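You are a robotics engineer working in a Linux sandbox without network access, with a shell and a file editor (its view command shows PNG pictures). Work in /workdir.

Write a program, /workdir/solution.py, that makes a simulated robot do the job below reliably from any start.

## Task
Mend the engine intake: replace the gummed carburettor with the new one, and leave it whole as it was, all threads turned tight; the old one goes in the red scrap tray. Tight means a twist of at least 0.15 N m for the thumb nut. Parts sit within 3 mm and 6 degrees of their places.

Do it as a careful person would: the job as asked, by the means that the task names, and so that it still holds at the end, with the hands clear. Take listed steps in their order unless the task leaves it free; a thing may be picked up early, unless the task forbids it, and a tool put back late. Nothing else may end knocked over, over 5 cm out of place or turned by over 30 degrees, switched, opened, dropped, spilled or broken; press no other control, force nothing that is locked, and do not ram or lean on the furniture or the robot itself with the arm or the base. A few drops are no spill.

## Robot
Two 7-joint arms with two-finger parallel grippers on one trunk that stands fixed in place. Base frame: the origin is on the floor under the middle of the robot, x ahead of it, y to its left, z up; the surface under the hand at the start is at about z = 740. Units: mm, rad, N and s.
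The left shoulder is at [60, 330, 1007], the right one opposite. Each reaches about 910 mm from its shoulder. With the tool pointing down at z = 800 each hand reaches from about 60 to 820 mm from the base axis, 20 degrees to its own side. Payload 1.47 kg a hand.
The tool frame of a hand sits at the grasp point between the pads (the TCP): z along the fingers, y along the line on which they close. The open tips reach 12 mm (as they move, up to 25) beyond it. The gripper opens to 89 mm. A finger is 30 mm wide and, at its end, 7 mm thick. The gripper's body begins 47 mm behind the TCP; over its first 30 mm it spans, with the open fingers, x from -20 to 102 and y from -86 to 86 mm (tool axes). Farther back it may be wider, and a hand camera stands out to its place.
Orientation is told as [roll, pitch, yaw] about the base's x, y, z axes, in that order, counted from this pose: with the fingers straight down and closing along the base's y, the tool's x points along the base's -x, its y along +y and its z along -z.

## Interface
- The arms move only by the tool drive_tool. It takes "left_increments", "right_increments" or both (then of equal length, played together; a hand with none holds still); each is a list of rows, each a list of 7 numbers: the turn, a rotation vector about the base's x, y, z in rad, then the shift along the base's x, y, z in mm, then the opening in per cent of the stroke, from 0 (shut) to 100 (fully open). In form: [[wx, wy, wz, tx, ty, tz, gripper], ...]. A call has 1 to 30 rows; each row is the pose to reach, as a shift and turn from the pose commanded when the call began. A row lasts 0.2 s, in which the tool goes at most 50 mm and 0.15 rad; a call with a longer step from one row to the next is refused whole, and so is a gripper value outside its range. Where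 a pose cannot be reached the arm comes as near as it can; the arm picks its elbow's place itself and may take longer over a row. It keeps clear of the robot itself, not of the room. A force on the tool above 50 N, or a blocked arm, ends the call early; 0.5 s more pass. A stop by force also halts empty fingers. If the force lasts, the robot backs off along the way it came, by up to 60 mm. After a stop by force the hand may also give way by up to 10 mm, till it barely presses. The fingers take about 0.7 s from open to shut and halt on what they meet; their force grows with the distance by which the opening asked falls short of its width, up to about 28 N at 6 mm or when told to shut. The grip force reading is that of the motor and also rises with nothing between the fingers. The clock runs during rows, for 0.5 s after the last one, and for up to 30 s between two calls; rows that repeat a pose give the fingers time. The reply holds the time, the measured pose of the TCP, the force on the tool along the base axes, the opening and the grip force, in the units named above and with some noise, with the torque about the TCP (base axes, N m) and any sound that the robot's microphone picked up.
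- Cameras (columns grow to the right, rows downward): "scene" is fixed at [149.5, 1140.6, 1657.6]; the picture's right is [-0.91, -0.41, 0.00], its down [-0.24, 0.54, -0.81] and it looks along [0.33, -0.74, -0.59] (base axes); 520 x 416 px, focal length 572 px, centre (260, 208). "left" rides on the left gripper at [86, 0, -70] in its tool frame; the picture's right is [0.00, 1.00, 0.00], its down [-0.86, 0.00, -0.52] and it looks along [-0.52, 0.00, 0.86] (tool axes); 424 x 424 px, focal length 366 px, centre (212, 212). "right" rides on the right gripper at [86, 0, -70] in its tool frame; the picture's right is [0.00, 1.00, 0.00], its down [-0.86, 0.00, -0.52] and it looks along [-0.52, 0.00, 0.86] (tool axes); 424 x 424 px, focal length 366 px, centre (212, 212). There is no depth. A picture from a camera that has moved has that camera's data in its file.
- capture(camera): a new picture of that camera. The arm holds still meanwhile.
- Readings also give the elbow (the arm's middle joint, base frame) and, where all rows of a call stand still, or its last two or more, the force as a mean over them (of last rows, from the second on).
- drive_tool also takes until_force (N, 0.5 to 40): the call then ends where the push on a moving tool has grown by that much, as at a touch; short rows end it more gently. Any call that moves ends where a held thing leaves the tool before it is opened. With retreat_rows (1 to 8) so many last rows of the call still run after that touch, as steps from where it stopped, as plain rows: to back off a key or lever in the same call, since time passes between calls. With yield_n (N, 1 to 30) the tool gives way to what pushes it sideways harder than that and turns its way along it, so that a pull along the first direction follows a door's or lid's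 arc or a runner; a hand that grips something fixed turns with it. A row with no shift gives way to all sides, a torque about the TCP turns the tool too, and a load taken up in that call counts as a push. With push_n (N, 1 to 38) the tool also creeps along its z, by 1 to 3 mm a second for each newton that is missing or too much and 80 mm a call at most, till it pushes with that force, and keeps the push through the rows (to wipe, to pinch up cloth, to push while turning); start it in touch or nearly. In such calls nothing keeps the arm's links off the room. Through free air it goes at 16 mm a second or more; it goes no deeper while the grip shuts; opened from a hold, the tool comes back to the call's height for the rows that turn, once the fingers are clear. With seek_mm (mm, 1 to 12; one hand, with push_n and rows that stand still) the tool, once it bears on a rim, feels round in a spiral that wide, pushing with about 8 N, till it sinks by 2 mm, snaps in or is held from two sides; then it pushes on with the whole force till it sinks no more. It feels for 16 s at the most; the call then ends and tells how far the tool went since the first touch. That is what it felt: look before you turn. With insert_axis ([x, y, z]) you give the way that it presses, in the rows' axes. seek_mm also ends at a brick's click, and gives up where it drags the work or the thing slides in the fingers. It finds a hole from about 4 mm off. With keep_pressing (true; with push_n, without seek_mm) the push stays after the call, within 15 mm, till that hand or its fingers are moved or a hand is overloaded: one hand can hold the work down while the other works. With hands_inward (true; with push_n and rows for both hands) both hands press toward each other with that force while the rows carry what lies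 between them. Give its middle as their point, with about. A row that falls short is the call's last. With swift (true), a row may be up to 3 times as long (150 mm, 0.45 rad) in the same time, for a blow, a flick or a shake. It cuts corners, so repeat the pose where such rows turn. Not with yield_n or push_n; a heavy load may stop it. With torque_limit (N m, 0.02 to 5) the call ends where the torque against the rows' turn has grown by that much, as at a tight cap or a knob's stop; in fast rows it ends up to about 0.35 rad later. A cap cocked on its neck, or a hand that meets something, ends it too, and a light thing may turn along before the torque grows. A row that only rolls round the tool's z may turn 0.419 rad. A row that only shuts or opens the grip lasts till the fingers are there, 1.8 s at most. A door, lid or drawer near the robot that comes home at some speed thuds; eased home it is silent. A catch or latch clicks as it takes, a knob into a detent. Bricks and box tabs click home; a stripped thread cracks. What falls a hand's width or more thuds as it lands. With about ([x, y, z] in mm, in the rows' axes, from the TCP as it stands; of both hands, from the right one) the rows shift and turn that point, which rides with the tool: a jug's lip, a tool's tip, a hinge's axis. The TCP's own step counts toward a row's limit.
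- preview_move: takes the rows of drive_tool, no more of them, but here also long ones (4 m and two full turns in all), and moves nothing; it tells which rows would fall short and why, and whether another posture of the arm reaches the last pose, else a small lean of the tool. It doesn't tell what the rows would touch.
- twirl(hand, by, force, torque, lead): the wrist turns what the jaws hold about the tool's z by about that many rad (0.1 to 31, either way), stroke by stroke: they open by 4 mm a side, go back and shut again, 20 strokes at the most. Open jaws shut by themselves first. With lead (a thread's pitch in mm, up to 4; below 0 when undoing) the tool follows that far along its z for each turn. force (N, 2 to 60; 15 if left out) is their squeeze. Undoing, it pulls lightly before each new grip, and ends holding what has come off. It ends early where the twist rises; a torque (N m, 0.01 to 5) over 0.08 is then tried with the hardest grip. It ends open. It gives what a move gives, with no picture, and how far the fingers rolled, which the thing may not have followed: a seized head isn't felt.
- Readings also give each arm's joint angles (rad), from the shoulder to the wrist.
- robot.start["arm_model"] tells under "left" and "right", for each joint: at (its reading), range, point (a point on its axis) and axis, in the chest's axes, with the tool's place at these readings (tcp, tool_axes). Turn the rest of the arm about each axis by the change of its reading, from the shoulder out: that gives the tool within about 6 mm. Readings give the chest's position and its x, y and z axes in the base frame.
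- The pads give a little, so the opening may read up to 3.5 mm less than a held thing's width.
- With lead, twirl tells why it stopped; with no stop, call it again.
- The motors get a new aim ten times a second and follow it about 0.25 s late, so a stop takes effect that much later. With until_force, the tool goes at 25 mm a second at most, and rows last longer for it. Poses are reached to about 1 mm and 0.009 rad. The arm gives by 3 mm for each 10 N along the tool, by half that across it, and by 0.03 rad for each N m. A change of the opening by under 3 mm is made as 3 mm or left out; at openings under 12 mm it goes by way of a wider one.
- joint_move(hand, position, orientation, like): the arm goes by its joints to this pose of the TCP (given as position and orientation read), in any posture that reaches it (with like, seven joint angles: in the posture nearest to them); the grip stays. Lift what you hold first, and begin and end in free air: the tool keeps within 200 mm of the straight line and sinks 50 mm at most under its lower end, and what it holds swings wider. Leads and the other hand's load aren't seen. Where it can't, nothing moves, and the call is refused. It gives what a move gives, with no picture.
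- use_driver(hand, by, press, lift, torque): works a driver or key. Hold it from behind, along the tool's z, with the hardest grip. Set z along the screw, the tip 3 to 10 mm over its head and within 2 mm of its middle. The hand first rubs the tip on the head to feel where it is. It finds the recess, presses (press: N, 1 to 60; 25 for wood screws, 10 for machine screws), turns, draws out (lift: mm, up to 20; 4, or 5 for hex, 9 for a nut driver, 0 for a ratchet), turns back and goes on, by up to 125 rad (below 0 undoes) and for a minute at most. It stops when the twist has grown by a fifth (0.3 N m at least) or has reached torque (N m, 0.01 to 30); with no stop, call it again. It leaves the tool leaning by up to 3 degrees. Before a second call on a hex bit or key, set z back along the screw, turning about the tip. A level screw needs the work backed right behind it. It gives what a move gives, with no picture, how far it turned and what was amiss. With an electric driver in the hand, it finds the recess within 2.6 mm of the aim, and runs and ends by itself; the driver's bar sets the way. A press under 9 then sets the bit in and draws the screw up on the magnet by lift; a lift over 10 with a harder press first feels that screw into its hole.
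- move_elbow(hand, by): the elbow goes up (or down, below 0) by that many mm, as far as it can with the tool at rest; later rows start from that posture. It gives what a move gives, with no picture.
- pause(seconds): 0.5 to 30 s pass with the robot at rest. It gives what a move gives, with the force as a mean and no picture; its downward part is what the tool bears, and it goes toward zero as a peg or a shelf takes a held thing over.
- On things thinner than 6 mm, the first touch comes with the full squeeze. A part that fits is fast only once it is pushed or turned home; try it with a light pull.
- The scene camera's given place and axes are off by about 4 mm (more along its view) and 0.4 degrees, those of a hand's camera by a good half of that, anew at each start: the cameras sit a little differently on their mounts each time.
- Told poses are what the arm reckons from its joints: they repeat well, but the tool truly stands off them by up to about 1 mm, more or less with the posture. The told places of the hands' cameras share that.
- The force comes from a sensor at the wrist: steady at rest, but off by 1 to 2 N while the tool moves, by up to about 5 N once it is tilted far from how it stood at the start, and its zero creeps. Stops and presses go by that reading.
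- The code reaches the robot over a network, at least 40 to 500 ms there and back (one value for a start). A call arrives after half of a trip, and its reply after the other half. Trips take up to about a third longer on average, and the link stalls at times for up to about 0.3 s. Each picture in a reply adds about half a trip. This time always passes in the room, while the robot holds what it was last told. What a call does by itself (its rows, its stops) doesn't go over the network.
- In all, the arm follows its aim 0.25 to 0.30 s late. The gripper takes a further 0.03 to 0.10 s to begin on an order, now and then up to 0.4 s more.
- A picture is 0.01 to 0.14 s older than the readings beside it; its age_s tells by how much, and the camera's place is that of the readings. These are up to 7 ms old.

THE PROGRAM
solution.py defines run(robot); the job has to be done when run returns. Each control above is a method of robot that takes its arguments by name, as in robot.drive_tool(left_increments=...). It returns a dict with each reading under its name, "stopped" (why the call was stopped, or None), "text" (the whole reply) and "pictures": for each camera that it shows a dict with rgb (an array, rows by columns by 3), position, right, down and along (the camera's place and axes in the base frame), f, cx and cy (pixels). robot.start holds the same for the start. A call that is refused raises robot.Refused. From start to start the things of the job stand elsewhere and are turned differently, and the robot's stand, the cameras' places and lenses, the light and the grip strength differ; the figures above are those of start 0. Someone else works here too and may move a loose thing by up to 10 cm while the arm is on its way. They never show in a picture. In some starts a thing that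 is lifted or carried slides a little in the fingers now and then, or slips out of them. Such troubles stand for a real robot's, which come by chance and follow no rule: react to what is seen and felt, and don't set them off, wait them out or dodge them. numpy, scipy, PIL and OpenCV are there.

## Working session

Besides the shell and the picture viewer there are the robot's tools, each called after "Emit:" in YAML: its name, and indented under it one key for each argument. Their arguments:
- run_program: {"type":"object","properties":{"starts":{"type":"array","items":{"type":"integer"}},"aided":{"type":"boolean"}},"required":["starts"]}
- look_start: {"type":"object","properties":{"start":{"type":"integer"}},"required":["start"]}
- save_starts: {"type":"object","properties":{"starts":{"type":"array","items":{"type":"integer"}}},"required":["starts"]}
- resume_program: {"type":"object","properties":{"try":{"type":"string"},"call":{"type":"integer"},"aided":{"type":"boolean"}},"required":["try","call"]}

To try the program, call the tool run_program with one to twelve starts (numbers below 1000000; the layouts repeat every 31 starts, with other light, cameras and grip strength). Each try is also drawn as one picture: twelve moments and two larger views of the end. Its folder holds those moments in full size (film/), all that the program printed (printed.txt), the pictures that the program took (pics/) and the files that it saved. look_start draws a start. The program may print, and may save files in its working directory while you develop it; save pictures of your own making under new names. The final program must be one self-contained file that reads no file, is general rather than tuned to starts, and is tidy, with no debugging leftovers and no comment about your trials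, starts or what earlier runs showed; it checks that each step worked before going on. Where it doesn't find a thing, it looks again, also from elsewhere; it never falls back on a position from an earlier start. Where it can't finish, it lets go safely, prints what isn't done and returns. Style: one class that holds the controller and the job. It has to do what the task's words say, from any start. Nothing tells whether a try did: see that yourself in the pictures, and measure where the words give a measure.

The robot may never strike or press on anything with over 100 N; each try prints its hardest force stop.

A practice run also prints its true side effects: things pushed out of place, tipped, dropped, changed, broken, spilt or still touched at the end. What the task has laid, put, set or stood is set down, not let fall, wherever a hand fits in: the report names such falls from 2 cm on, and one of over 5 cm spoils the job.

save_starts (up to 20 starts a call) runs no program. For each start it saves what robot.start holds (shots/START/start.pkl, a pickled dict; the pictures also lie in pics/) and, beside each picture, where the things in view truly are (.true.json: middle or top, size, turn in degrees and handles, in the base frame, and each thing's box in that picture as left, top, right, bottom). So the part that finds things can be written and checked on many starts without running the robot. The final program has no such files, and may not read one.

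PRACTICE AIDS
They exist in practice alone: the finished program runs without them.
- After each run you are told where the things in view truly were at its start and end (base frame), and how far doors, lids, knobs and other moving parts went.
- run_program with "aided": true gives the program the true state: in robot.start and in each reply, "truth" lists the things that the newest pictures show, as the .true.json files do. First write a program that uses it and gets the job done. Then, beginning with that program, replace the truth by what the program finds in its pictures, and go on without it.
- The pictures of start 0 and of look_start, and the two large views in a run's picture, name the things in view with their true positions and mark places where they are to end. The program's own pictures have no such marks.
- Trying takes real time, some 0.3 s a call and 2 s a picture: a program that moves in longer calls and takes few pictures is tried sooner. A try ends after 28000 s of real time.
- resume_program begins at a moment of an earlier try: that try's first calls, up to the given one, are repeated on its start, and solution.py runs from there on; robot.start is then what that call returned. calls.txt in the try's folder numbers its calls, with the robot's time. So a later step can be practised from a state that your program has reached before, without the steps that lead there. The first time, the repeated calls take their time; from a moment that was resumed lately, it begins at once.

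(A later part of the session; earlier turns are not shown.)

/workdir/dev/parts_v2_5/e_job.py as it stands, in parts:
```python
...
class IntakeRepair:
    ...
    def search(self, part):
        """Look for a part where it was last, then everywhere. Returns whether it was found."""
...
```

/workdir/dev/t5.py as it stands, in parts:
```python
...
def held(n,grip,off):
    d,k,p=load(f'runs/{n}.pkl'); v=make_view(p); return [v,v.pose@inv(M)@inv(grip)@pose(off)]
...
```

```bash
cd /workdir; grep -n -B28 -A22 'fingers missed' runs/033_start31/log.txt | cut -c1-210 | head -80
```

```text
468- 415.3 #250   < feel_down 0.41
469- 415.3 #250   > let_go left
470- 416.3 #251    . drive l 1  [620.3, 129.4, 887.5] [-0.012, 0.005, 1.571] F [0.1, 0.5, 0.2] T -0.01 w 79.6 q 0.12 -1.189 
471- 417.6 #252    . drive l 3  [620.4, 129.5, 957.8] [-0.014, 0.007, 1.571] F [-0.2, 0.2, -0.3] T -0.01 w 79.6 q 0.129 -1.194 
472- 418.7 #253   . pause l 0  [620.3, 129.5, 957.3] [-0.012, 0.005, 1.571] F [-0.3, 0.2, -0.3] T -0.01 w 79.6 q 0.129 -1.194 
473- 418.7 #254   capture left 22
474- 418.7 #254   > sight air cleaner view (620.0 130.0 909.6 y90.2 t0.0) 5
475- 418.7 #254    ~ cand air cleaner (620.5 129.8 909.4 y90.2 t0.0)0.73/0 (620.5 129.8 909.4 y90.2 t0.1)0.73/0 (620.5 129.8 909.4 y90.2 t0.0)0.73/0 (620.4 129.9 909.3 y89.8 t0.0)0.71/0 0.3s
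476- 418.7 #254   < sight True (620.5 129.8 909.6 y90.2 t0.0) mounted
477- 418.7 #254 > screw_on first thumb nut
478- 418.7 #254  > start_nut first thumb nut
479- 418.7 #254   > fetch first thumb nut [(620.1 103.0 933.6 y90.2 t0.0)]
480- 418.7 #254    > take first thumb nut [(620.1 103.0 933.6 y90.2 t0.0)]
481- 418.7 #254     > plan first thumb nut [(620.1 103.0 933.6 y90.2 t0.0)]
482- 418.7 #254     < plan [left,grip(0.0 0.0 11.0 y150.0 t0.0) w25 e0.0,(620.1 103.0 933.6 y90.2 t0.0)] 0.1s
483- 420.5 #255     . drive l 3  [619.6, 129.1, 1039.2] [-0.014, 0.007, 1.569] F [0.1, -0.2, -0.2] T -0.01 w 79.6 q 0.136 -1.196 
484- 422.1 #256     . joint l 0  [429.3, 80.4, 1039.7] [-0.004, -0.002, 1.241] F [-0.2, 0.1, 0.2] T -0.01 w 79.6 q 0.101 -1.314 
485- 424.7 #257     . drive l 10  [429.6, 80.8, 813.4] [0.0, -0.002, 1.243] F [-0.4, -0.2, 0.3] T -0.01 w 44.9 q -0.01 -1.307 
486- 425.7 #258     . pause l 0  [429.5, 80.8, 813.6] [0.0, -0.002, 1.243] F [-0.4, 0.0, 0.2] T -0.01 w 44.9 q -0.01 -1.307 
487- 425.7 #259     capture left 23
488- 425.7 #259     > sight first thumb nut view (429.7 80.5 757.6 y-79.0 t0.1) 25
489- 425.7 #259      ~ cand first thumb nut (430.0 79.8 758.3 y-69.6 t0.1)0.68/0 (430.0 79.8 758.2 y10.1 t0.0)0.67/0 (430.0 79.9 758.1 y11.7 t0.0)0.66/0 (430.0 79.9 758.1 y13.1 t0.0)0.66/0 0.7s
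490- 425.7 #259     < sight True (430.0 79.8 757.6 y-79.0 t0.1) 
491- 425.7 #259     > grasp left first thumb nut (430.0 79.8 768.6 y1.7 t179.9)
492- 427.3 #260      . drive l 1  [429.9, 79.5, 813.4] [0.0, -0.002, 1.241] F [-0.1, 0.0, 0.0] T -0.01 w 44.9 q -0.009 -1.304 
493- 429.9 #261      . drive l 2 {'until_force': 5} [429.5, 80.2, 768.3] [0.0, -0.002, 1.243] F [-0.2, 0.0, -0.2] T -0.01 w 44.9 q -0.003 -1.304 
494- 431.0 #262      . drive l 1  [429.6, 80.2, 768.3] [0.0, -0.002, 1.243] F [-0.2, 0.2, -0.1] T -0.01 w 0.0 q -0.003 -1.304 
495- 432.1 #263      . pause l 0  [429.6, 80.2, 768.3] [0.0, -0.002, 1.243] F [-0.2, 0.1, -0.1] T -0.01 w 0.0 q -0.003 -1.304 
496: 432.1 #263      !! grasp the fingers missed the first thumb nut
497- 432.1 #263     > distrust first thumb nut grip(0.0 0.0 11.0 y150.0 t0.0) w25 e0.0
498: 432.1 #263     !! take the fingers missed the first thumb nut
499: 432.1 #263    !! fetch the fingers missed the first thumb nut
500: 432.1 #263   !! start_nut the fingers missed the first thumb nut
501: 432.1 #263  !! screw_on the fingers missed the first thumb nut
502- 432.1 #263 > recover
503- 432.1 #263  > let_go left
504- 433.4 #264   . drive l 1  [429.6, 80.2, 768.3] [0.0, -0.002, 1.243] F [-0.2, 0.1, -0.1] T -0.01 w 44.9 q -0.003 -1.304 
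505- 434.6 #265   . drive l 3  [429.9, 80.3, 839.0] [-0.002, 0.0, 1.243] F [0.2, 0.1, -0.3] T -0.01 w 44.9 q 0.007 -1.304 
506- 434.6 #265 > screw_on first thumb nut
507- 434.6 #265  > start_nut first thumb nut
508- 434.6 #265   > fetch first thumb nut [(620.1 103.0 933.6 y90.2 t0.0)]
509- 434.6 #265    > take first thumb nut [(620.1 103.0 933.6 y90.2 t0.0)]
510- 434.6 #265     > plan first thumb nut [(620.1 103.0 933.6 y90.2 t0.0)]
511- 434.6 #265     < plan [left,grip(0.0 0.0 11.0 y180.0 t0.0) w25 e0.0,(620.1 103.0 933.6 y90.2 t0.0)] 0.1s
512- 436.4 #266     . drive l 6  [429.1, 80.6, 1039.2] [-0.001, 0.0, 1.241] F [-0.3, 0.3, 0.2] T 0.0 w 44.9 q 0.023 -1.307 
513- 437.8 #267     . joint l 0  [429.9, 80.1, 1039.7] [0.0, -0.002, 1.759] F [0.0, -0.2, 0.1] T -0.01 w 44.9 q 0.051 -0.791 
514- 440.6 #268     . drive l 10  [429.4, 79.8, 812.7] [0.0, -0.002, 1.759] F [-0.1, -0.1, 0.1] T -0.01 w 44.9 q 0.066 -0.77 
515- 441.6 #269     . pause l 0  [429.4, 79.7, 813.0] [0.0, -0.002, 1.759] F [-0.1, -0.1, 0.2] T -0.01 w 44.9 q 0.066 -0.77 
516- 441.6 #270     capture left 24
517- 441.6 #270     > sight first thumb nut view (430.0 79.8 757.6 y-79.0 t0.1) 25
518- 441.6 #270      ~ cand first thumb nut (428.2 77.4 757.6 y-81.3 t0.1)0.01/0 (406.3 94.3 752.1 y45.8 t90.0)0.01/0 (403.6 96.7 752.0 y39.1 t90.0)0.01/0 (403.5 98.1 752.0 y10.5 t90.0)0.01/0 0.3s
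519- 441.6 #270     < sight False (430.0 79.8 757.6 y-79.0 t0.1) 
520- 441.6 #270     > distrust first thumb nut grip(0.0 0.0 11.0 y180.0 t0.0) w25 e0.0
521- 441.6 #270     > search first thumb nut
522- 444.1 #271      . drive l 7  [428.9, 80.3, 1040.0] [0.0, -0.002, 1.759] F [-0.2, -0.2, 0.0] T -0.02 w 44.9 q 0.082 -0.794 
523- 446.2 #272      . joint l 0  [447.9, -54.5, 1039.5] [0.0, 0.0, 1.696] F [-0.2, -0.2, -0.4] T -0.01 w 44.9 q 0.044 -0.656 
```

```bash
cd /workdir; n=$(grep -n 'screw_on second' runs/033_start35/log.txt | head -1 | cut -d: -f1); tail -n +$n runs/033_start35/log.txt | cut -c1-230 | sed 's/  */ /g' | head -135
```

```text
 668.9 #358 > screw_on second thumb nut
 668.9 #358 > start_nut second thumb nut
 668.9 #358 > fetch second thumb nut [(670.7 -92.9 934.9 y89.8 t0.0)]
 668.9 #358 > take second thumb nut [(670.7 -92.9 934.9 y89.8 t0.0)]
 668.9 #358 > plan second thumb nut [(670.7 -92.9 934.9 y89.8 t0.0)]
 668.9 #358 < plan [right,grip(0.0 0.0 11.0 y150.0 t0.0) w25 e0.0,(670.7 -92.9 934.9 y89.8 t0.0)] 0.1s
 670.0 #359 . drive r 1 [670.3, -147.9, 1040.8] [0.001, 0.005, -1.246] F [-0.1, 0.2, -0.1] T 0.0 w 44.5 q 0.36 -1.511 
 674.9 #360 . joint r 0 [509.6, -9.7, 1041.0] [0.0, -0.004, 1.669] F [0.0, 0.2, -0.8] T 0.0 w 44.5 q -0.012 2.087 
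 677.5 #361 . drive r 10 [509.3, -10.1, 815.2] [0.002, -0.004, 1.669] F [0.0, 0.2, -0.4] T 0.0 w 44.5 q -0.009 2.082 
 678.6 #362 . pause r 0 [509.2, -10.3, 815.4] [0.0, -0.004, 1.669] F [0.0, 0.2, -0.6] T 0.01 w 44.5 q -0.009 2.084 
 678.6 #363 capture right 29
 678.6 #363 > sight second thumb nut view (509.3 -9.9 758.9 y-54.5 t0.0) 25
 678.6 #363 ~ cand second thumb nut (509.8 -10.8 760.2 y-51.2 t0.0)0.78/0 (509.8 -10.8 760.2 y9.3 t0.0)0.75/0 (509.8 -10.7 760.1 y7.0 t0.0)0.74/0 (509.8 -10.8 760.2 y9.7 t0.0)0.73/0 0.7s
 678.6 #363 < sight True (509.8 -10.8 758.9 y-54.5 t0.0) 
 678.6 #363 > grasp right second thumb nut (509.8 -10.8 769.9 y-60.6 t180.0)
 680.4 #364 . drive r 1 [510.2, -11.0, 815.3] [0.0, -0.004, 1.669] F [0.1, 0.3, -0.6] T 0.0 w 44.5 q -0.009 2.08 
 682.9 #365 . drive r 2 {'until_force': 5} [509.4, -11.3, 769.9] [0.002, -0.004, 1.669] F [0.0, 0.4, -0.2] T 0.0 w 44.5 q -0.01 2.079 
 684.1 #366 . drive r 1 [509.4, -11.3, 770.0] [0.0, -0.004, 1.669] F [0.1, 0.4, -0.3] T 0.0 w 25.2 q -0.01 2.079 
 685.2 #367 . pause r 0 [509.4, -11.3, 770.0] [0.0, -0.004, 1.669] F [0.0, 0.5, -0.3] T 0.0 w 25.2 q -0.01 2.079 
 685.2 #367 > lift right
 686.9 #368 . drive r 2 {'until_force': 12} [509.3, -11.0, 794.9] [0.0, -0.004, 1.669] F [-0.2, 0.2, -0.8] T 0.0 w 25.2 q -0.012 2.08 
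 686.9 #368 < take [right,(670.7 -92.9 934.9 y89.8 t0.0)]
 686.9 #368 < fetch [right,(670.7 -92.9 934.9 y89.8 t0.0)]
 686.9 #368 > hold_over right (670.7 -92.9 934.9 y-148.5 t0.0) 7
 686.9 #368 > carry right (670.3 -92.5 965.0 y1.6 t179.8)
 692.1 #369 . drive r 20 [565.5, -39.0, 897.6] [0.0, 0.002, -3.016] F [0.1, 0.0, -0.9] T 0.0 w 25.2 q 0.197 0.461 
 697.5 #370 . drive r 20 [627.3, -70.5, 958.2] [0.001, -0.002, -1.213] F [-0.1, 0.0, -0.7] T 0.01 w 24.8 q 0.463 -1.354 
 701.5 #371 . drive r 13 [670.2, -92.3, 965.0] [0.0, -0.003, 0.026] F [-0.2, 0.2, -0.7] T 0.0 w 24.8 q 0.627 -2.602 
 701.5 #371 > check_grip right
 702.7 #372 . pause r 0 [670.2, -92.3, 964.9] [0.0, -0.003, 0.026] F [-0.2, 0.2, -0.7] T 0.0 w 24.8 q 0.627 -2.602 
 702.7 #373 capture right 30
 702.7 #373 ~ find_held (671.9 -92.4 953.1 y-150.6 t2.7) 0.85 0.0s
 702.7 #373 < check_grip grip (0.8 -1.0 11.9 y152.1 t2.6) part (671.9 -92.4 953.1 y-150.6 t2.7)
 704.0 #374 . drive r 1 {'until_force': 5} [669.7, -92.5, 954.1] [-0.025, 0.04, 0.065] F [0.1, 0.2, -0.4] T 0.01 w 24.8 q 0.613 -2.644 
 704.0 #374 > settle right (669.5 -92.5 946.8 y69.2 t177.4)
 705.1 #375 . pause r 0 [669.7, -92.6, 953.8] [-0.025, 0.04, 0.065] F [-0.1, -0.1, -0.8] T 0.0 w 24.8 q 0.613 -2.644 
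 705.1 #375 > feel_down right (669.5 -92.5 946.8 y69.2 t177.4) 2
 705.9 #376 . drive r 1 {'until_force': 5} [669.7, -92.6, 953.0] [-0.025, 0.04, 0.065] F [0.0, 0.2, -0.5] T 0.01 w 24.8 q 0.613 -2.644 
 708.0 #377 . drive r 14 {'until_force': 2} [670.1, -92.4, 945.9] [-0.025, 0.04, 0.065] F [0.0, 0.1, -0.2] T 0.01 w 24.8 q 0.611 -2.641 ["stopped in row 8 (right hand): the force on the tool changed by as much as was asked; the
 708.0 #377 < feel_down -0.91
 708.9 #378 . drive r 1 [670.0, -92.4, 945.9] [-0.023, 0.038, 0.065] F [2.1, 1.8, 0.6] T 0.01 w 24.8 q 0.613 -2.641 
 713.5 #379 . drive r 20 [671.2, -93.2, 945.5] [-0.024, 0.04, -2.744] F [2.8, 1.5, 1.6] T 0.01 w 24.8 q 0.161 0.007 
 718.2 #380 . drive r 20 [669.7, -92.8, 945.0] [-0.021, 0.038, 0.745] F [3.0, 2.0, 2.2] T 0.03 w 24.8 q -0.328 2.681 
 718.2 #380 > threaded right -0.80
 719.5 #381 . drive r 3 [669.7, -92.8, 945.0] [-0.023, 0.038, 0.742] F [5.3, 2.9, -1.9] T 0.03 w 24.8 q -0.328 2.684 
 719.5 #381 < threaded False
 720.3 #382 . drive r 1 [669.7, -92.8, 945.0] [-0.021, 0.04, 0.742] F [7.7, 3.9, -9.4] T 0.0 w 24.8 q -0.328 2.686 
 725.0 #383 . drive r 20 [671.2, -93.0, 946.1] [-0.021, 0.033, -2.744] F [5.6, 2.5, -8.2] T -0.02 w 24.8 q 0.15 0.007 
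 729.7 #384 . drive r 20 [670.3, -92.2, 954.6] [-0.025, 0.038, 0.064] F [-0.4, 0.0, -2.2] T 0.0 w 24.8 q 0.578 -2.655 
 730.8 #385 . pause r 0 [669.9, -92.4, 953.2] [-0.026, 0.041, 0.061] F [-0.2, 0.3, -0.8] T 0.01 w 24.8 q 0.576 -2.651 
 730.8 #385 > feel_down right (669.5 -92.5 946.8 y69.2 t177.4) 2
 731.7 #386 . drive r 1 {'until_force': 5} [668.7, -93.0, 951.7] [-0.026, 0.04, 0.063] F [-0.2, 0.3, -0.7] T 0.0 w 24.8 q 0.578 -2.651 
 733.5 #387 . drive r 14 {'until_force': 2} [668.9, -92.5, 946.5] [-0.024, 0.039, 0.061] F [0.5, 0.9, -0.3] T 0.01 w 24.5 q 0.578 -2.648 ["stopped in row 6 (right hand): the force on the tool changed by as much as was asked; th
 733.5 #387 < feel_down -0.31
 734.4 #388 . drive r 1 [668.9, -92.5, 946.5] [-0.021, 0.038, 0.061] F [1.9, 1.7, 0.3] T 0.0 w 24.5 q 0.579 -2.648 
 739.0 #389 . drive r 20 [671.9, -92.9, 946.0] [-0.025, 0.038, -2.744] F [-0.7, 0.8, 2.3] T 0.01 w 24.5 q 0.129 -0.003 
 743.7 #390 . drive r 20 [669.1, -93.5, 945.3] [-0.017, 0.036, 0.735] F [1.4, 2.3, 1.9] T 0.03 w 24.5 q -0.358 2.679 
 743.7 #390 > threaded right -0.80
 744.9 #391 . drive r 3 [669.1, -93.6, 945.3] [-0.017, 0.035, 0.733] F [5.4, 4.1, -2.5] T -0.01 w 24.5 q -0.358 2.681 
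 744.9 #391 < threaded False
 745.8 #392 . drive r 1 [669.1, -93.5, 945.3] [-0.019, 0.039, 0.733] F [5.3, 3.6, -9.3] T -0.02 w 24.5 q -0.358 2.683 
 750.4 #393 . drive r 20 [672.1, -92.6, 946.1] [-0.015, 0.031, -2.747] F [2.6, 4.1, -8.3] T -0.02 w 24.5 q 0.124 0.005 
 755.9 #394 . drive r 20 [669.0, -92.3, 954.4] [-0.025, 0.033, 0.059] F [-0.1, 0.4, -0.7] T 0.01 w 24.5 q 0.56 -2.653 
 757.0 #395 . pause r 0 [669.1, -92.3, 954.9] [-0.025, 0.033, 0.059] F [-0.1, 0.3, -0.7] T 0.01 w 24.5 q 0.56 -2.653 
 757.0 #395 > feel_down right (669.5 -92.5 946.8 y69.2 t177.4) 2
 758.6 #396 . drive r 1 {'until_force': 5} [670.2, -93.0, 952.9] [-0.025, 0.046, 0.059] F [-0.1, 0.1, -0.7] T 0.01 w 24.5 q 0.557 -2.658 
 760.6 #397 . drive r 14 {'until_force': 2} [669.0, -92.6, 946.9] [-0.021, 0.045, 0.059] F [-0.2, 0.2, -0.4] T 0.02 w 24.5 q 0.559 -2.655 ["stopped in row 7 (right hand): the force on the tool changed by as much as was asked; t
 760.6 #397 < feel_down 0.09
 761.4 #398 . drive r 1 [669.0, -92.6, 946.9] [-0.021, 0.047, 0.061] F [-2.6, 0.8, 1.3] T -0.01 w 24.5 q 0.559 -2.656 
 766.1 #399 . drive r 20 [671.9, -92.8, 946.4] [-0.024, 0.045, -2.737] F [-3.3, 1.0, 1.7] T 0.02 w 24.5 q 0.112 -0.016 
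 770.7 #400 . drive r 20 [669.2, -93.6, 946.0] [-0.023, 0.044, 0.742] F [-4.0, 1.8, 2.1] T 0.04 w 24.5 q -0.372 2.672 
 770.7 #400 > threaded right -0.70
 772.0 #401 . drive r 3 [669.3, -93.5, 946.0] [-0.023, 0.045, 0.742] F [-1.0, 2.6, -2.9] T 0.0 w 24.5 q -0.372 2.672 
 772.0 #401 < threaded False
 773.0 #402 . drive r 1 [669.3, -93.5, 946.1] [-0.022, 0.047, 0.742] F [0.5, 3.4, -10.8] T -0.01 w 24.5 q -0.372 2.672 
 777.7 #403 . drive r 20 [672.0, -92.5, 946.6] [-0.016, 0.038, -2.739] F [1.5, 4.3, -9.5] T -0.03 w 24.1 q 0.112 -0.007 
 782.6 #404 . drive r 20 [670.0, -93.5, 954.1] [-0.026, 0.038, 0.061] F [0.4, 0.1, -1.7] T 0.0 w 24.5 q 0.545 -2.662 
 782.6 #404 !! start_nut the second thumb nut doesn't catch its thread
 782.6 #404 !! screw_on the second thumb nut doesn't catch its thread
 782.6 #404 > recover
 782.6 #404 > put_aside right
 782.6 #404 > set_down right (480.0 -160.0 758.9 y175.6 t0.0)
 782.6 #404 > carry right (479.2 -159.0 790.8 y33.3 t177.4)
 787.1 #405 . drive r 16 [479.2, -159.3, 790.5] [-0.028, 0.04, -0.56] F [-0.1, 0.0, -1.3] T 0.0 w 24.5 q 0.522 -2.042 
 787.1 #405 > feel_down right (479.2 -159.0 770.8 y33.3 t177.4) 3
 788.4 #406 . drive r 1 {'until_force': 6} [479.7, -159.0, 776.9] [-0.028, 0.038, -0.558] F [0.0, 0.0, -0.4] T 0.0 w 24.5 q 0.504 -2.021 
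 790.5 #407 . drive r 14 {'until_force': 3} [480.1, -158.9, 771.1] [-0.028, 0.038, -0.56] F [-0.3, 0.0, -0.3] T 0.01 w 24.5 q 0.496 -2.011 ["stopped in row 8 (right hand): the force on the tool changed by as much as was asked;
 790.5 #407 < feel_down 0.29
 790.5 #407 > let_go right
 791.6 #408 . drive r 1 [479.2, -159.6, 771.4] [-0.028, 0.038, -0.56] F [-0.1, 0.0, -0.5] T 0.01 w 44.5 q 0.497 -2.012 
 792.8 #409 . drive r 3 [479.5, -159.4, 841.7] [-0.026, 0.036, -0.559] F [0.0, 0.3, -0.3] T 0.0 w 44.5 q 0.571 -2.114 
 793.9 #410 . pause r 0 [479.5, -159.3, 841.2] [-0.028, 0.039, -0.558] F [-0.1, 0.3, -0.4] T 0.02 w 44.5 q 0.569 -2.114 
 793.9 #411 capture right 31
 793.9 #411 > sight second thumb nut view (480.8 -160.0 759.2 y175.9 t0.2) 25
 793.9 #411 ~ cand second thumb nut (480.7 -160.0 760.3 y-171.5 t0.2)0.78/0 (480.7 -160.0 760.2 y1.0 t0.0)0.78/0 (480.7 -160.0 760.2 y1.0 t0.0)0.78/0 (480.7 -160.0 758.8 y149.7 t40.1)0.55/0 1.1s
 793.9 #411 < sight True (480.7 -160.0 759.0 y175.9 t0.2) 
 793.9 #411 > screw_on second thumb nut
 793.9 #411 > start_nut second thumb nut
 793.9 #411 > fetch second thumb nut [(670.7 -92.9 934.9 y89.8 t0.0)]
 793.9 #411 > take second thumb nut [(670.7 -92.9 934.9 y89.8 t0.0)]
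 793.9 #411 > plan second thumb nut [(670.7 -92.9 934.9 y89.8 t0.0)]
 793.9 #411 < plan [right,grip(0.0 0.0 11.0 y30.0 t0.0) w25 e0.0,(670.7 -92.9 934.9 y89.8 t0.0)] 0.1s
 797.1 #412 . drive r 6 [479.4, -160.1, 1041.0] [-0.028, 0.039, -0.56] F [0.1, 0.2, -1.0] T 0.0 w 44.5 q 0.555 -2.236 
 800.4 #413 . joint r 0 [480.7, -159.6, 1041.4] [0.002, -0.005, -2.689] F [0.0, 0.2, -0.5] T 0.0 w 44.5 q 0.066 -0.07 
 803.0 #414 . drive r 10 [480.6, -159.8, 815.3] [0.002, -0.007, -2.688] F [0.2, 0.0, 0.0] T 0.0 w 44.5 q 0.073 -0.049 
 804.1 #415 . pause r 0 [480.5, -159.8, 815.4] [0.001, -0.005, -2.689] F [0.2, 0.1, -0.2] T 0.01 w 44.5 q 0.073 -0.049 
 804.1 #416 capture right 32
 804.1 #416 > sight second thumb nut view (480.7 -160.0 759.0 y175.9 t0.2) 25
 804.1 #416 ~ cand second thumb nut (481.8 -159.7 759.8 y-177.0 t0.2)0.83/0 (481.8 -159.7 759.8 y3.5 t0.0)0.83/0 (481.8 -159.7 759.8 y3.6 t0.0)0.83/0 (481.8 -159.7 759.8 y3.6 t0.0)0.83/0 1.0s
 804.1 #416 < sight True (481.8 -159.7 759.0 y175.9 t0.2) 
 804.1 #416 > grasp right second thumb nut (481.8 -159.7 770.0 y-44.8 t179.8)
 806.2 #417 . drive r 1 [481.9, -160.0, 815.3] [0.001, -0.005, -2.689] F [0.2, 0.2, -0.5] T 0.0 w 44.5 q 0.073 -0.049 
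 808.7 #418 . drive r 2 {'until_force': 5} [482.0, -159.9, 769.8] [0.002, -0.007, -2.689] F [0.1, 0.2, -0.5] T 0.01 w 44.5 q 0.009 -0.061 
 809.7 #419 . drive r 1 [481.9, -159.9, 769.7] [0.002, -0.007, -2.689] F [0.0, 0.1, -0.4] T 0.01 w 24.5 q 0.009 -0.061 
 810.8 #420 . pause r 0 [482.0, -159.9, 769.8] [0.002, -0.005, -2.689] F [0.0, 0.1, -0.5] T 0.01 w 24.5 q 0.009 -0.061 
 810.8 #420 > lift right
 812.5 #421 . drive r 2 {'until_force': 12} [481.3, -159.9, 794.9] [0.002, -0.003, -2.689] F [0.1, 0.2, -0.8] T -0.01 w 24.5 q 0.01 -0.061 
 812.5 #421 < take [right,(670.7 -92.9 934.9 y89.8 t0.0)]
 812.5 #421 < fetch [right,(670.7 -92.9 934.9 y89.8 t0.0)]
 812.5 #421 > hold_over right (670.7 -92.9 934.9 y-28.4 t0.0) 7
 812.5 #421 > carry right (670.6 -92.6 964.8 y-26.5 t179.8)
 817.8 #422 . drive r 20 [589.1, -121.6, 929.8] [-0.002, -0.004, -1.143] F [-0.1, 0.3, -0.5] T 0.0 w 24.5 q 0.188 -1.569 
 821.1 #423 . drive r 13 [670.5, -91.9, 969.7] [0.0, -0.003, 0.032] F [-0.3, 0.2, -0.6] T 0.0 w 24.5 q 0.356 -2.691 
 821.1 #423 > check_grip right
 822.2 #424 . pause r 0 [670.4, -92.4, 969.5] [0.0, -0.003, 0.03] F [0.1, 0.1, -0.9] T 0.0 w 24.5 q 0.356 -2.691 
 822.2 #425 capture right 33
 822.2 #425 ~ find_held (672.5 -92.3 957.3 y-25.7 t2.8) 0.85 0.0s
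 822.2 #425 < check_grip grip (-1.4 -0.7 12.3 y27.4 t2.6) part (672.5 -92.3 957.3 y-25.7 t2.8)
 823.6 #426 . drive r 1 {'until_force': 5} [668.5, -92.5, 954.5] [-0.005, 0.045, -0.013] F [-0.1, -0.1, -0.5] T 0.01 w 24.5 q 0.347 -2.658 
 823.6 #426 > settle right (669.2 -92.8 947.2 y10.5 t177.4)
 824.5 #427 . drive r 1 [669.6, -93.5, 954.4] [-0.005, 0.046, -0.019] F [-0.3, 0.1, -0.9] T 0.0 w 24.5 q 0.346 -2.653 
 825.3 #428 . drive r 1 [669.4, -91.7, 954.3] [-0.005, 0.046, -0.019] F [-0.1, 0.3, -0.8] T 0.0 w 24.5 q 0.346 -2.651 
 826.2 #429 . drive r 1 [669.4, -93.4, 954.1] [-0.005, 0.046, -0.021] F [-0.2, 0.1, -0.5] T 0.0 w 24.5 q 0.346 -2.653 
 827.0 #430 . drive r 1 [669.4, -93.2, 954.1] [-0.005, 0.046, -0.021] F [-0.1, 0.2, -0.7] T 0.0 w 24.5 q 0.346 -2.653 
 828.1 #431 . pause r 0 [669.4, -93.2, 954.1] [-0.005, 0.046, -0.019] F [-0.1, 0.2, -0.6] T 0.0 w 24.5 q 0.346 -2.653 
```

```bash
cd /workdir; n=$(grep -n 'screw_on second' runs/033_start35/log.txt | head -1 | cut -d: -f1); tail -n +$((n+135)) runs/033_start35/log.txt | cut -c1-230 | sed 's/  */ /g' | head -125
```

```text
 828.1 #431 > feel_down right (669.2 -92.8 947.2 y10.5 t177.4) 2
 829.0 #432 . drive r 1 {'until_force': 5} [668.8, -92.5, 953.2] [-0.005, 0.046, -0.019] F [-0.1, 0.2, -0.8] T 0.01 w 24.5 q 0.346 -2.651 
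 831.2 #433 . drive r 14 {'until_force': 2} [670.0, -92.9, 945.8] [-0.003, 0.046, -0.019] F [0.4, 0.1, -0.3] T 0.01 w 24.5 q 0.346 -2.649 ["stopped in row 8 (right hand): the force on the tool changed by as much as was asked; t
 831.2 #433 < feel_down -1.45
 832.0 #434 . drive r 1 [670.0, -92.9, 945.8] [-0.005, 0.042, -0.021] F [4.5, 1.5, 0.0] T 0.02 w 24.5 q 0.346 -2.649 
 836.7 #435 . drive r 20 [670.8, -93.0, 945.4] [-0.009, 0.047, -2.817] F [0.7, -0.1, 2.2] T 0.01 w 24.5 q -0.096 0.01 
 841.4 #436 . drive r 20 [670.1, -93.3, 944.6] [-0.002, 0.04, 0.661] F [5.7, 0.9, 1.2] T 0.02 w 24.1 q -0.572 2.679 
 841.4 #436 > threaded right -0.60
 842.6 #437 . drive r 3 [670.1, -93.4, 944.7] [0.0, 0.04, 0.659] F [6.3, 1.0, -2.4] T 0.01 w 24.1 q -0.572 2.679 
 842.6 #437 < threaded False
 843.5 #438 . drive r 1 [670.1, -93.4, 944.7] [0.002, 0.042, 0.66] F [8.9, 1.7, -10.1] T 0.01 w 24.1 q -0.571 2.679 
 848.1 #439 . drive r 20 [670.9, -92.7, 945.4] [-0.002, 0.042, -2.822] F [6.8, 1.7, -9.3] T -0.03 w 24.1 q -0.086 0.024 
 852.8 #440 . drive r 20 [669.8, -92.6, 945.9] [-0.007, 0.045, -0.025] F [7.4, 2.0, -8.3] T 0.01 w 24.1 q 0.363 -2.639 
 853.9 #441 . pause r 0 [669.8, -92.6, 945.9] [-0.007, 0.045, -0.023] F [7.7, 2.0, -8.6] T 0.01 w 24.1 q 0.363 -2.641 
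 853.9 #441 > feel_down right (669.2 -92.8 947.2 y10.5 t177.4) 2
 855.1 #442 . drive r 1 {'until_force': 5} [669.9, -92.6, 945.9] [-0.005, 0.047, -0.023] F [0.8, -0.2, 0.6] T -0.02 w 24.1 q 0.365 -2.642 ["stopped in row 1 (right hand): the force on the tool changed by as much as was asked; t
 855.1 #442 < feel_down -1.35
 855.9 #443 . drive r 1 [669.9, -92.6, 945.9] [-0.005, 0.047, -0.021] F [0.0, -0.2, 1.7] T -0.01 w 24.1 q 0.365 -2.644 
 860.6 #444 . drive r 20 [671.1, -93.0, 945.5] [-0.008, 0.047, -2.823] F [0.8, 0.4, 2.3] T 0.02 w 24.1 q -0.079 0.021 
 865.3 #445 . drive r 20 [669.8, -93.1, 945.0] [-0.003, 0.043, 0.665] F [0.7, 0.7, 2.1] T 0.02 w 24.1 q -0.562 2.679 
 865.3 #445 > threaded right -8.60
 866.5 #446 . drive r 3 [669.8, -93.1, 945.0] [-0.002, 0.044, 0.667] F [0.8, 0.6, -6.4] T -0.02 w 24.1 q -0.562 2.677 
 866.5 #446 < threaded False
 867.4 #447 . drive r 1 [669.9, -93.1, 945.0] [-0.002, 0.047, 0.667] F [1.6, 1.1, -18.7] T 0.0 w 24.1 q -0.56 2.677 
 872.0 #448 . drive r 20 [671.3, -92.6, 945.8] [-0.003, 0.04, -2.817] F [0.1, 2.5, -16.7] T 0.0 w 24.1 q -0.075 0.021 
 876.6 #449 . drive r 20 [670.0, -92.6, 946.4] [-0.009, 0.049, -0.017] F [0.5, 0.2, -15.8] T 0.02 w 24.1 q 0.354 -2.649 
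 877.8 #450 . pause r 0 [670.0, -92.6, 946.4] [-0.009, 0.048, -0.019] F [-0.2, -0.7, -15.2] T 0.01 w 24.1 q 0.354 -2.648 
 877.8 #450 > feel_down right (669.2 -92.8 947.2 y10.5 t177.4) 2
 878.9 #451 . drive r 1 {'until_force': 5} [669.9, -92.6, 946.4] [-0.009, 0.047, -0.019] F [-2.4, -1.8, -6.2] T 0.02 w 24.1 q 0.354 -2.648 ["stopped in row 1 (right hand): the force on the tool changed by as much as was asked; 
 878.9 #451 < feel_down -0.85
 879.7 #452 . drive r 1 [669.9, -92.6, 946.4] [-0.007, 0.045, -0.02] F [-2.8, -2.1, -5.0] T 0.02 w 24.1 q 0.356 -2.648 
 884.4 #453 . drive r 20 [671.1, -92.9, 945.8] [-0.007, 0.045, -2.813] F [-6.9, -3.6, -4.2] T 0.01 w 24.1 q -0.086 0.012 
 889.0 #454 . drive r 20 [669.9, -93.3, 945.3] [-0.003, 0.044, 0.67] F [-2.2, -3.0, -4.3] T 0.02 w 24.1 q -0.571 2.672 
 889.0 #454 > threaded right -15.20
 890.2 #455 . drive r 3 [670.0, -93.3, 945.4] [-0.004, 0.045, 0.668] F [-0.8, -1.9, -9.2] T -0.01 w 24.1 q -0.571 2.674 
 890.2 #455 < threaded False
 891.1 #456 . drive r 1 [670.0, -93.3, 945.4] [-0.002, 0.049, 0.669] F [1.0, 0.0, -18.7] T 0.01 w 24.1 q -0.571 2.674 
 895.8 #457 . drive r 20 [671.0, -92.8, 946.3] [-0.002, 0.042, -2.815] F [-1.3, 0.4, -16.1] T 0.01 w 24.1 q -0.086 0.017 
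 900.4 #458 . drive r 20 [669.9, -92.7, 946.8] [-0.007, 0.049, -0.016] F [1.6, 0.5, -16.6] T -0.01 w 24.1 q 0.353 -2.651 
 900.4 #458 !! start_nut the second thumb nut doesn't catch its thread
 900.4 #458 !! screw_on the second thumb nut doesn't catch its thread
 900.4 #458 > recover
 900.4 #458 > put_aside right
 900.4 #458 > set_down right (480.0 -160.0 758.9 y-68.0 t0.0)
 900.4 #458 > carry right (478.9 -159.0 791.2 y-29.0 t177.4)
 901.9 #459 . drive r 16 [666.6, -92.5, 954.2] [-0.007, 0.066, -0.03] F [-4.6, -2.6, -3.0] T -0.02 w 24.1 q 0.354 -2.641 ['stopped in row 3 (right hand): the force on the tool passed its limit at 50 N (the readings are from a
 901.9 #459 !! carry the arm was stopped on its way
 901.9 #459 !! set_down the arm was stopped on its way
 901.9 #459 !! put_aside the arm was stopped on its way
 901.9 #459 !! recover the arm was stopped on its way
 901.9 #459 > recover
 901.9 #459 > put_aside right
 901.9 #459 > set_down right (480.0 -160.0 758.9 y-68.0 t0.0)
 901.9 #459 > carry right (478.9 -159.0 791.2 y-29.0 t177.4)
 903.6 #460 . drive r 15 [627.7, -106.9, 963.5] [-0.014, 0.061, -0.182] F [-0.2, -0.3, -0.9] T -0.01 w 0.0 q 0.36 -2.491 ['stopped in row 4 (right hand): the held thing left the tool; the commanded pose is now the measured on
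 903.6 #460 !! carry the second thumb nut slipped out of the fingers
 903.6 #460 !! set_down the second thumb nut slipped out of the fingers
 903.6 #460 !! put_aside the second thumb nut slipped out of the fingers
 903.6 #460 !! recover the second thumb nut slipped out of the fingers
 903.6 #460 > recover
 903.6 #460 > let_go right
 905.2 #461 . drive r 1 [627.8, -106.6, 963.8] [-0.012, 0.061, -0.182] F [-0.2, 0.0, -0.4] T 0.0 w 44.9 q 0.36 -2.491 
 906.7 #462 . drive r 3 [627.2, -106.6, 1033.6] [-0.012, 0.061, -0.182] F [-0.2, -0.1, -0.5] T -0.01 w 44.9 q 0.365 -2.496 
 906.7 #462 > search second thumb nut
 906.7 #462 > look_for second thumb nut (670.6 -119.9 928.9 y89.8 t0.0) 60 2
 907.5 #463 . drive r 1 [627.1, -106.7, 1040.0] [-0.012, 0.061, -0.182] F [-0.2, -0.3, -0.6] T -0.01 w 44.9 q 0.365 -2.498 
 913.9 #464 . joint r 0 [654.0, -144.6, 1042.2] [0.004, 0.002, 0.972] F [-0.1, 0.0, -0.5] T -0.01 w 44.9 q -0.052 2.457 
 915.2 #465 . drive r 1 [654.0, -144.5, 1042.4] [0.004, 0.002, 0.972] F [-0.1, -0.1, -0.4] T -0.01 w 88.7 q -0.052 2.457 
 916.3 #466 . pause r 0 [654.0, -144.5, 1042.4] [0.004, 0.002, 0.972] F [-0.1, 0.0, -0.5] T -0.01 w 88.7 q -0.052 2.457 
 916.3 #467 capture right 34
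 916.3 #467 > sight second thumb nut view (670.6 -119.9 928.9 y89.8 t0.0) 60
 916.3 #467 ~ cand second thumb nut (671.9 -90.4 931.4 y2.6 t0.0)0.71/0 (671.9 -90.4 931.4 y2.5 t0.0)0.71/0 (671.9 -90.4 931.3 y2.6 t0.0)0.71/0 (672.7 -88.9 928.6 y-120.9 t40.1)0.54/0 1.2s
 916.3 #467 < sight True (671.9 -90.4 934.9 y-37.8 t0.0) 
 916.3 #467 < look_for True
 916.3 #467 < search True
 916.3 #467 > screw_on second thumb nut
 916.3 #467 > start_nut second thumb nut
 916.3 #467 > fetch second thumb nut [(670.7 -92.9 934.9 y89.8 t0.0)]
 916.3 #467 > take second thumb nut [(670.7 -92.9 934.9 y89.8 t0.0)]
 916.3 #467 > plan second thumb nut [(670.7 -92.9 934.9 y89.8 t0.0)]
 916.3 #467 < plan [right,grip(0.0 0.0 11.0 y150.0 t0.0) w25 e0.0,(670.7 -92.9 934.9 y89.8 t0.0)] 0.0s
 919.6 #468 . joint r 0 [660.7, -94.7, 1039.8] [0.004, 0.0, 1.96] F [0.0, 0.1, -2.1] T 0.01 w 88.7 q 0.03 1.562 
 921.0 #469 . drive r 3 [672.2, -90.4, 990.8] [0.0, 0.0, 1.959] F [-0.1, 0.1, -0.6] T -0.01 w 44.5 q 0.026 1.564 
 922.1 #470 . pause r 0 [672.0, -90.3, 991.3] [-0.002, 0.0, 1.959] F [0.0, -0.1, -0.4] T 0.0 w 44.5 q 0.026 1.564 
 922.1 #471 capture right 35
 922.1 #471 > sight second thumb nut view (671.9 -90.4 934.9 y-37.8 t0.0) 25
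 922.1 #471 ~ cand second thumb nut (670.5 -93.7 935.7 y-32.5 t0.0)0.75/0 (670.6 -93.7 935.8 y-1.6 t0.0)0.67/0 (670.6 -93.7 935.8 y-1.6 t0.0)0.67/0 (670.6 -93.7 935.8 y-1.2 t0.0)0.67/0 0.9s
 922.1 #471 < sight True (670.5 -93.7 934.9 y-37.8 t0.0) 
 922.1 #471 > grasp right second thumb nut (670.5 -93.7 945.9 y-21.8 t180.0)
 924.2 #472 . drive r 1 [670.4, -93.4, 991.4] [-0.002, 0.0, 1.959] F [-0.2, -0.2, -0.5] T 0.0 w 44.5 q 0.026 1.56 
 926.6 #473 . drive r 2 {'until_force': 5} [670.4, -93.5, 946.3] [0.0, 0.0, 1.959] F [-0.1, -0.1, -0.2] T 0.01 w 44.5 q 0.023 1.56 
 927.8 #474 . drive r 1 [670.4, -93.5, 946.2] [-0.002, 0.0, 1.959] F [0.8, 0.1, -0.4] T 0.0 w 24.8 q 0.023 1.56 
 929.0 #475 . pause r 0 [670.4, -93.5, 946.2] [-0.002, 0.0, 1.959] F [0.8, 0.1, -0.4] T 0.0 w 24.8 q 0.023 1.56 
 929.0 #475 > lift right
 930.2 #476 . drive r 1 {'until_force': 12} [670.0, -93.3, 963.0] [-0.002, 0.0, 1.959] F [-0.1, 0.0, -0.8] T -0.01 w 24.8 q 0.023 1.559 
 930.2 #476 < take [right,(670.7 -92.9 934.9 y89.8 t0.0)]
 930.2 #476 < fetch [right,(670.7 -92.9 934.9 y89.8 t0.0)]
 930.2 #476 > hold_over right (670.7 -92.9 934.9 y-148.4 t0.0) 7
 930.2 #476 > carry right (671.0 -92.9 965.2 y-178.4 t179.9)
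 935.1 #477 . drive r 20 [670.2, -93.7, 967.9] [-0.002, 0.002, -2.257] F [-0.3, -0.4, -0.6] T 0.0 w 24.8 q 0.346 -0.41 
 939.7 #478 . drive r 20 [671.0, -92.9, 971.3] [0.0, 0.0, -0.082] F [0.0, 0.2, -0.6] T 0.01 w 24.8 q 0.67 -2.485 
 940.6 #479 . drive r 1 [670.8, -92.8, 971.9] [-0.002, -0.001, 0.028] F [0.0, -0.1, -0.7] T 0.0 w 24.8 q 0.686 -2.59 
 940.6 #479 > check_grip right
 941.7 #480 . pause r 0 [670.9, -92.9, 971.8] [-0.002, -0.002, 0.026] F [-0.1, -0.1, -0.8] T 0.0 w 24.8 q 0.686 -2.588 
 941.7 #481 capture right 36
 941.7 #481 ~ find_held (672.2 -92.9 959.5 y-149.1 t2.5) 0.88 0.0s
 941.7 #481 < check_grip grip (0.7 -0.4 12.3 y150.5 t2.4) part (672.2 -92.9 959.5 y-149.1 t2.5)
 943.2 #482 . drive r 1 {'until_force': 5} [670.0, -92.9, 954.7] [-0.002, 0.042, 0.035] F [0.0, -0.1, -0.6] T 0.0 w 24.8 q 0.677 -2.604 
 943.2 #482 > settle right (669.9 -92.9 947.3 y6.5 t177.6)
 944.4 #483 . pause r 0 [669.8, -92.9, 954.8] [-0.002, 0.042, 0.035] F [-0.1, 0.0, -0.6] T 0.0 w 24.8 q 0.677 -2.604 
 944.4 #483 > feel_down right (669.9 -92.9 947.3 y6.5 t177.6) 2
 945.2 #484 . drive r 1 {'until_force': 5} [669.8, -93.1, 953.5] [-0.002, 0.042, 0.035] F [0.0, -0.2, -0.5] T 0.0 w 24.8 q 0.677 -2.604 
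 947.5 #485 . drive r 14 {'until_force': 2} [670.3, -92.5, 946.3] [0.0, 0.042, 0.035] F [-0.2, 0.1, -0.3] T 0.01 w 24.8 q 0.677 -2.602 ["stopped in row 8 (right hand): the force on the tool changed by as much as was asked; the 
 947.5 #485 < feel_down -0.95
 948.3 #486 . drive r 1 [670.3, -92.5, 946.3] [0.0, 0.042, 0.035] F [-0.6, -0.3, 1.5] T 0.01 w 24.8 q 0.677 -2.602 
 953.0 #487 . drive r 20 [670.7, -92.6, 945.8] [-0.004, 0.038, -2.768] F [-1.6, 0.5, 2.9] T 0.02 w 24.8 q 0.206 0.061 
 957.6 #488 . drive r 20 [670.1, -93.1, 945.3] [0.0, 0.037, 0.717] F [2.0, 1.8, 1.8] T 0.01 w 24.8 q -0.279 2.714 
 957.6 #488 > threaded right -0.60
 958.9 #489 . drive r 3 [670.2, -93.1, 945.3] [0.0, 0.04, 0.721] F [0.1, 0.7, -4.1] T -0.02 w 24.8 q -0.278 2.712 
 959.7 #490 . drive r 1 [670.1, -93.1, 945.3] [-0.002, 0.037, 0.723] F [1.5, 1.8, -0.9] T -0.02 w 24.8 q -0.278 2.71 
 959.7 #490 < threaded True
 959.7 #490 > regrip right second thumb nut -1
 960.8 #491 . drive r 1 [669.6, -93.1, 944.1] [-0.002, 0.037, 0.723] F [-0.2, -0.2, -0.4] T 0.0 w 32.6 q -0.278 2.71 
 961.6 #492 . drive r 1 [670.8, -93.5, 944.0] [0.002, 0.0, 0.722] F [0.0, 0.4, -0.7] T -0.01 w 32.6 q -0.276 2.698 
 965.1 #493 . drive r 14 [670.8, -93.4, 945.1] [-0.004, -0.003, 0.038] F [-0.1, -0.1, -0.3] T 0.0 w 32.6 q 0.677 -2.588 
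```

```bash
cd /workdir; cat > dev/t37.py <<'E'
import re,glob,numpy as np
for run in sorted(glob.glob('runs/02[45]_*')+glob.glob('runs/033_*')):
    L=open(run+'/log.txt').read().split('\n'); out=[]; held=[]; ctx=''
    def rd(l):
        m=re.search(r'\[(\S+), (\S+), (\S+)\] \[.*?\] F \[(\S+), (\S+), (\S+)\]',l); return float(m[3]),float(m[6])
    for i,l in enumerate(L):
        if '> start_nut' in l: ctx='on'
        if '> remove_nuts' in l: ctx='off'
        if '> mount' in l: ctx='part'
        if '~ find_held' in l and ctx=='on': held.append(re.search(r't([\d.]+)\) (\S+)',l).groups())
        if '> threaded' in l and ctx=='on':
            idle=float(l.split()[-1]); z0,f0=rd(L[i-1]); z1,f1=rd(L[i+1]); r=next(x for x in L[i:] if '< threaded' in x).split()[-1][0]
            out.append('%s dz%.1f F%.1f>%.1f'%(r,z1-z0,f0-idle,f1-idle))
    print(run[5:],out,held)
print()
for run in sorted(glob.glob('runs/033_*')+glob.glob('runs/025_*')):
    L=open(run+'/log.txt').read().split('\n'); out=[]
    for i,l in enumerate(L):
        if '> remove_cleaner' in l: break
        if '> threaded' in l:
            idle=float(l.split()[-1]); z0,f0=rd(L[i-1]); z1,f1=rd(L[i+1]); r=next(x for x in L[i:] if '< threaded' in x).split()[-1][0]
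            out.append('%s%.1f/%.0f>%.0f'%(r,z1-z0,f0-idle,f1-idle))
    print(run[5:],*out)
E
python3 dev/t37.py
```

```text
024_start11 ['T dz0.0 F2.8>-3.9', 'T dz0.0 F2.6>-3.3'] [('0.1', '0.79'), ('0.2', '0.82')]
024_start13 ['T dz0.1 F2.5>-3.0', 'T dz0.0 F-1.2>-6.0'] [('0.0', '0.81'), ('0.1', '0.81')]
024_start34 [] []
024_start7 ['T dz0.0 F2.9>-4.2', 'T dz0.0 F3.2>-3.5'] [('0.2', '0.85'), ('0.1', '0.82')]
025_start15 ['T dz0.1 F3.1>-4.4', 'T dz0.0 F2.7>-2.6'] [('0.1', '0.79'), ('0.2', '0.73')]
025_start16 ['T dz0.0 F1.6>-2.7', 'T dz0.0 F2.9>-3.4'] [('0.0', '0.78'), ('0.1', '0.80')]
025_start20 [] []
025_start21 ['T dz0.0 F1.7>-3.8', 'T dz0.0 F2.9>-4.0'] [('1.7', '0.69'), ('0.1', '0.72')]
025_start23 ['F dz0.1 F2.4>-2.2', 'T dz0.0 F-0.2>-5.7', 'T dz0.0 F3.4>-2.7'] [('0.1', '0.77'), ('0.1', '0.81')]
025_start24 ['T dz0.0 F2.9>-3.7', 'T dz0.1 F0.5>-7.1'] [('0.3', '0.80'), ('0.0', '0.77')]
025_start25 ['T dz0.0 F4.5>-4.1', 'T dz0.0 F3.5>-3.7'] [('0.2', '0.70'), ('0.1', '0.79')]
025_start65 [] []
033_start26 ['T dz0.0 F3.5>-3.4', 'T dz0.0 F2.3>-4.1'] [('0.1', '0.75'), ('0.3', '0.75')]
033_start27 ['T dz0.0 F-0.3>-7.6', 'T dz0.0 F3.5>-4.0'] [('2.2', '0.80'), ('0.1', '0.76')]
033_start28 [] []
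033_start30 ['T dz0.1 F2.8>-4.3', 'T dz0.1 F3.2>-4.0'] [('0.1', '0.77'), ('2.3', '0.84')]
033_start31 ['T dz0.0 F1.8>-2.5', 'T dz0.0 F0.6>-6.0'] [('2.9', '0.79'), ('2.5', '0.76')]
033_start33 ['F dz0.0 F3.5>-2.2', 'T dz0.0 F2.0>-2.6', 'T dz0.0 F3.7>-3.3'] [('2.5', '0.86'), ('2.5', '0.83')]
033_start35 ['T dz0.1 F3.0>-3.6', 'F dz0.0 F3.0>-1.1', 'F dz0.0 F2.7>-1.7', 'F dz0.0 F2.8>-2.2', 'F dz0.1 F1.8>-1.8', 'F dz0.0 F10.7>2.2', 'F dz0.1 F10.9>6.0', 'T dz0.0 F2.4>-3.5'] [('2.9', '0.85'), ('2.7', '0.85'), ('2.8', '0.85'), ('2.5', '0.88')]
033_start96 [] []

025_start15 T0.0/0>-7 T0.0/0>-7 T0.0/-0>-5 T0.0/0>-8 T0.0/-0>-8 T0.0/0>-7 F3.0/-0>-0 T0.0/-0>-8 T0.0/0>-7 T-0.1/0>-10 T0.0/0>-7 T0.0/-0>-10 T0.0/-0>-7 F3.4/0>0
025_start16 T0.1/0>-9 T0.1/-0>-7 T0.0/-0>-10 T0.0/-1>-8 T0.0/-1>-8 T0.0/0>-9 F3.3/0>0 T0.0/-0>-7 T0.0/-0>-10 T0.0/-0>-7 T0.0/-0>-7 T0.0/-1>-8 T0.1/-0>-10 F4.1/1>-0
025_start20 T0.0/0>-5 T0.0/-0>-5 T0.0/0>-4 T0.0/-0>-5 T0.0/-0>-6 T0.0/-0>-5 F2.9/2>-0 T0.0/0>-4 T0.0/-0>-5 T0.0/1>-5 T0.0/0>-4 T0.0/-0>-6 T0.0/-0>-5 F2.8/0>0
025_start21 T0.0/-0>-7 T0.0/0>-7 T0.0/-0>-7 T0.1/0>-7 T0.0/-0>-8 T0.0/-0>-7 F3.3/-0>-1 T0.0/0>-7 T0.0/0>-6 T0.0/2>-5 T0.0/0>-8 T0.0/-0>-5 T0.1/-0>-7 F3.5/0>-0
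025_start23 T0.0/-0>-8 T0.0/0>-6 T0.0/1>-7 T0.0/-0>-8 T0.0/0>-5 T0.0/0>-8 F3.8/-0>-0 T0.0/0>-6 T0.1/-0>-8 T0.0/0>-7 T0.0/1>-7 T0.0/0>-5 T0.1/1>-7 F3.8/0>0
025_start24 T0.0/0>-7 T0.0/0>-8 T0.0/0>-7 T0.0/-0>-7 T0.0/0>-7 T0.0/0>-7 F3.6/-0>-0 T0.0/-0>-7 T0.0/0>-7 T0.0/-0>-7 T0.0/-0>-9 T0.0/0>-7 T0.1/0>-7 F3.4/-0>-0
025_start25 T0.0/-1>-10 T0.1/-1>-8 T0.0/-0>-8 T0.0/0>-7 T0.0/-0>-8 T0.0/-0>-9 F2.9/-0>-0 T0.0/0>-7 T0.0/-0>-7 T0.0/-0>-8 T0.0/-1>-7 T0.0/-0>-10 T0.0/0>-7 F3.2/-0>-0
025_start65 T0.0/-2>-9 T0.1/-0>-8 T0.0/0>-8 T0.0/-0>-9 T0.0/-0>-10 T0.0/-0>-10 F3.3/-1>-1 T0.2/-1>-10 T0.0/-0>-7 T0.0/-0>-10 T0.0/-0>-10 T0.0/-0>-7 T0.0/0>-9 F3.8/0>0
033_start26 T0.0/-0>-8 T0.0/-0>-7 T0.0/-0>-8 T0.0/1>-6 T0.0/0>-7 T0.0/-0>-7 F3.6/0>0 T0.0/0>-7 T0.0/0>-7 T0.0/0>-8 T0.0/-0>-7 T0.0/0>-7 T0.0/0>-6 F3.5/0>0
033_start27 T0.0/0>-7 T0.0/0>-7 T0.0/-0>-7 T0.0/-0>-10 T0.0/0>-7 T0.1/-0>-8 F2.7/0>-0 T0.0/-0>-7 T0.0/-0>-8 T0.0/-0>-7 T0.0/0>-7 T0.0/-0>-7 T0.0/0>-5 F3.6/-0>-0
033_start28
033_start30 T0.0/-0>-7 T0.0/0>-7 T0.1/-0>-7 T0.0/0>-7 T0.0/0>-7 T0.0/0>-7 F2.9/0>-0 T0.1/-0>-7 T0.1/-0>-7 T0.0/0>-9 T0.0/0>-7 T0.0/0>-7 T0.0/2>-7 F3.0/-0>-1
033_start31 T0.0/0>-7 T0.0/-0>-8 T0.0/0>-6 T0.0/0>-7 T0.0/-0>-8 T0.0/0>-7 F3.4/0>-0 T0.0/-0>-8 T0.0/-0>-8 T0.0/0>-8 T0.0/0>-7 T0.1/-0>-5 T0.1/-0>-8 F3.4/-0>0
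033_start33 T0.0/0>-7 T0.0/0>-5 T0.0/-0>-5 T0.1/1>-5 T0.0/-0>-6 T0.0/0>-8 F3.7/-0>-0 T0.1/-0>-8 T0.0/-0>-8 T0.0/-0>-8 T0.0/-0>-8 T0.0/-0>-8 T0.0/0>-8 F3.2/0>-0
033_start35 T0.0/0>-7 T0.0/0>-7 T0.0/-0>-10 T0.0/-0>-7 T0.1/-0>-7 T0.0/0>-7 F3.4/0>0 T0.0/0>-9 T0.0/-0>-8 T0.0/-0>-7 T0.0/2>-6 T0.0/0>-7 T0.0/0>-7 F3.4/-0>-1
033_start96
```

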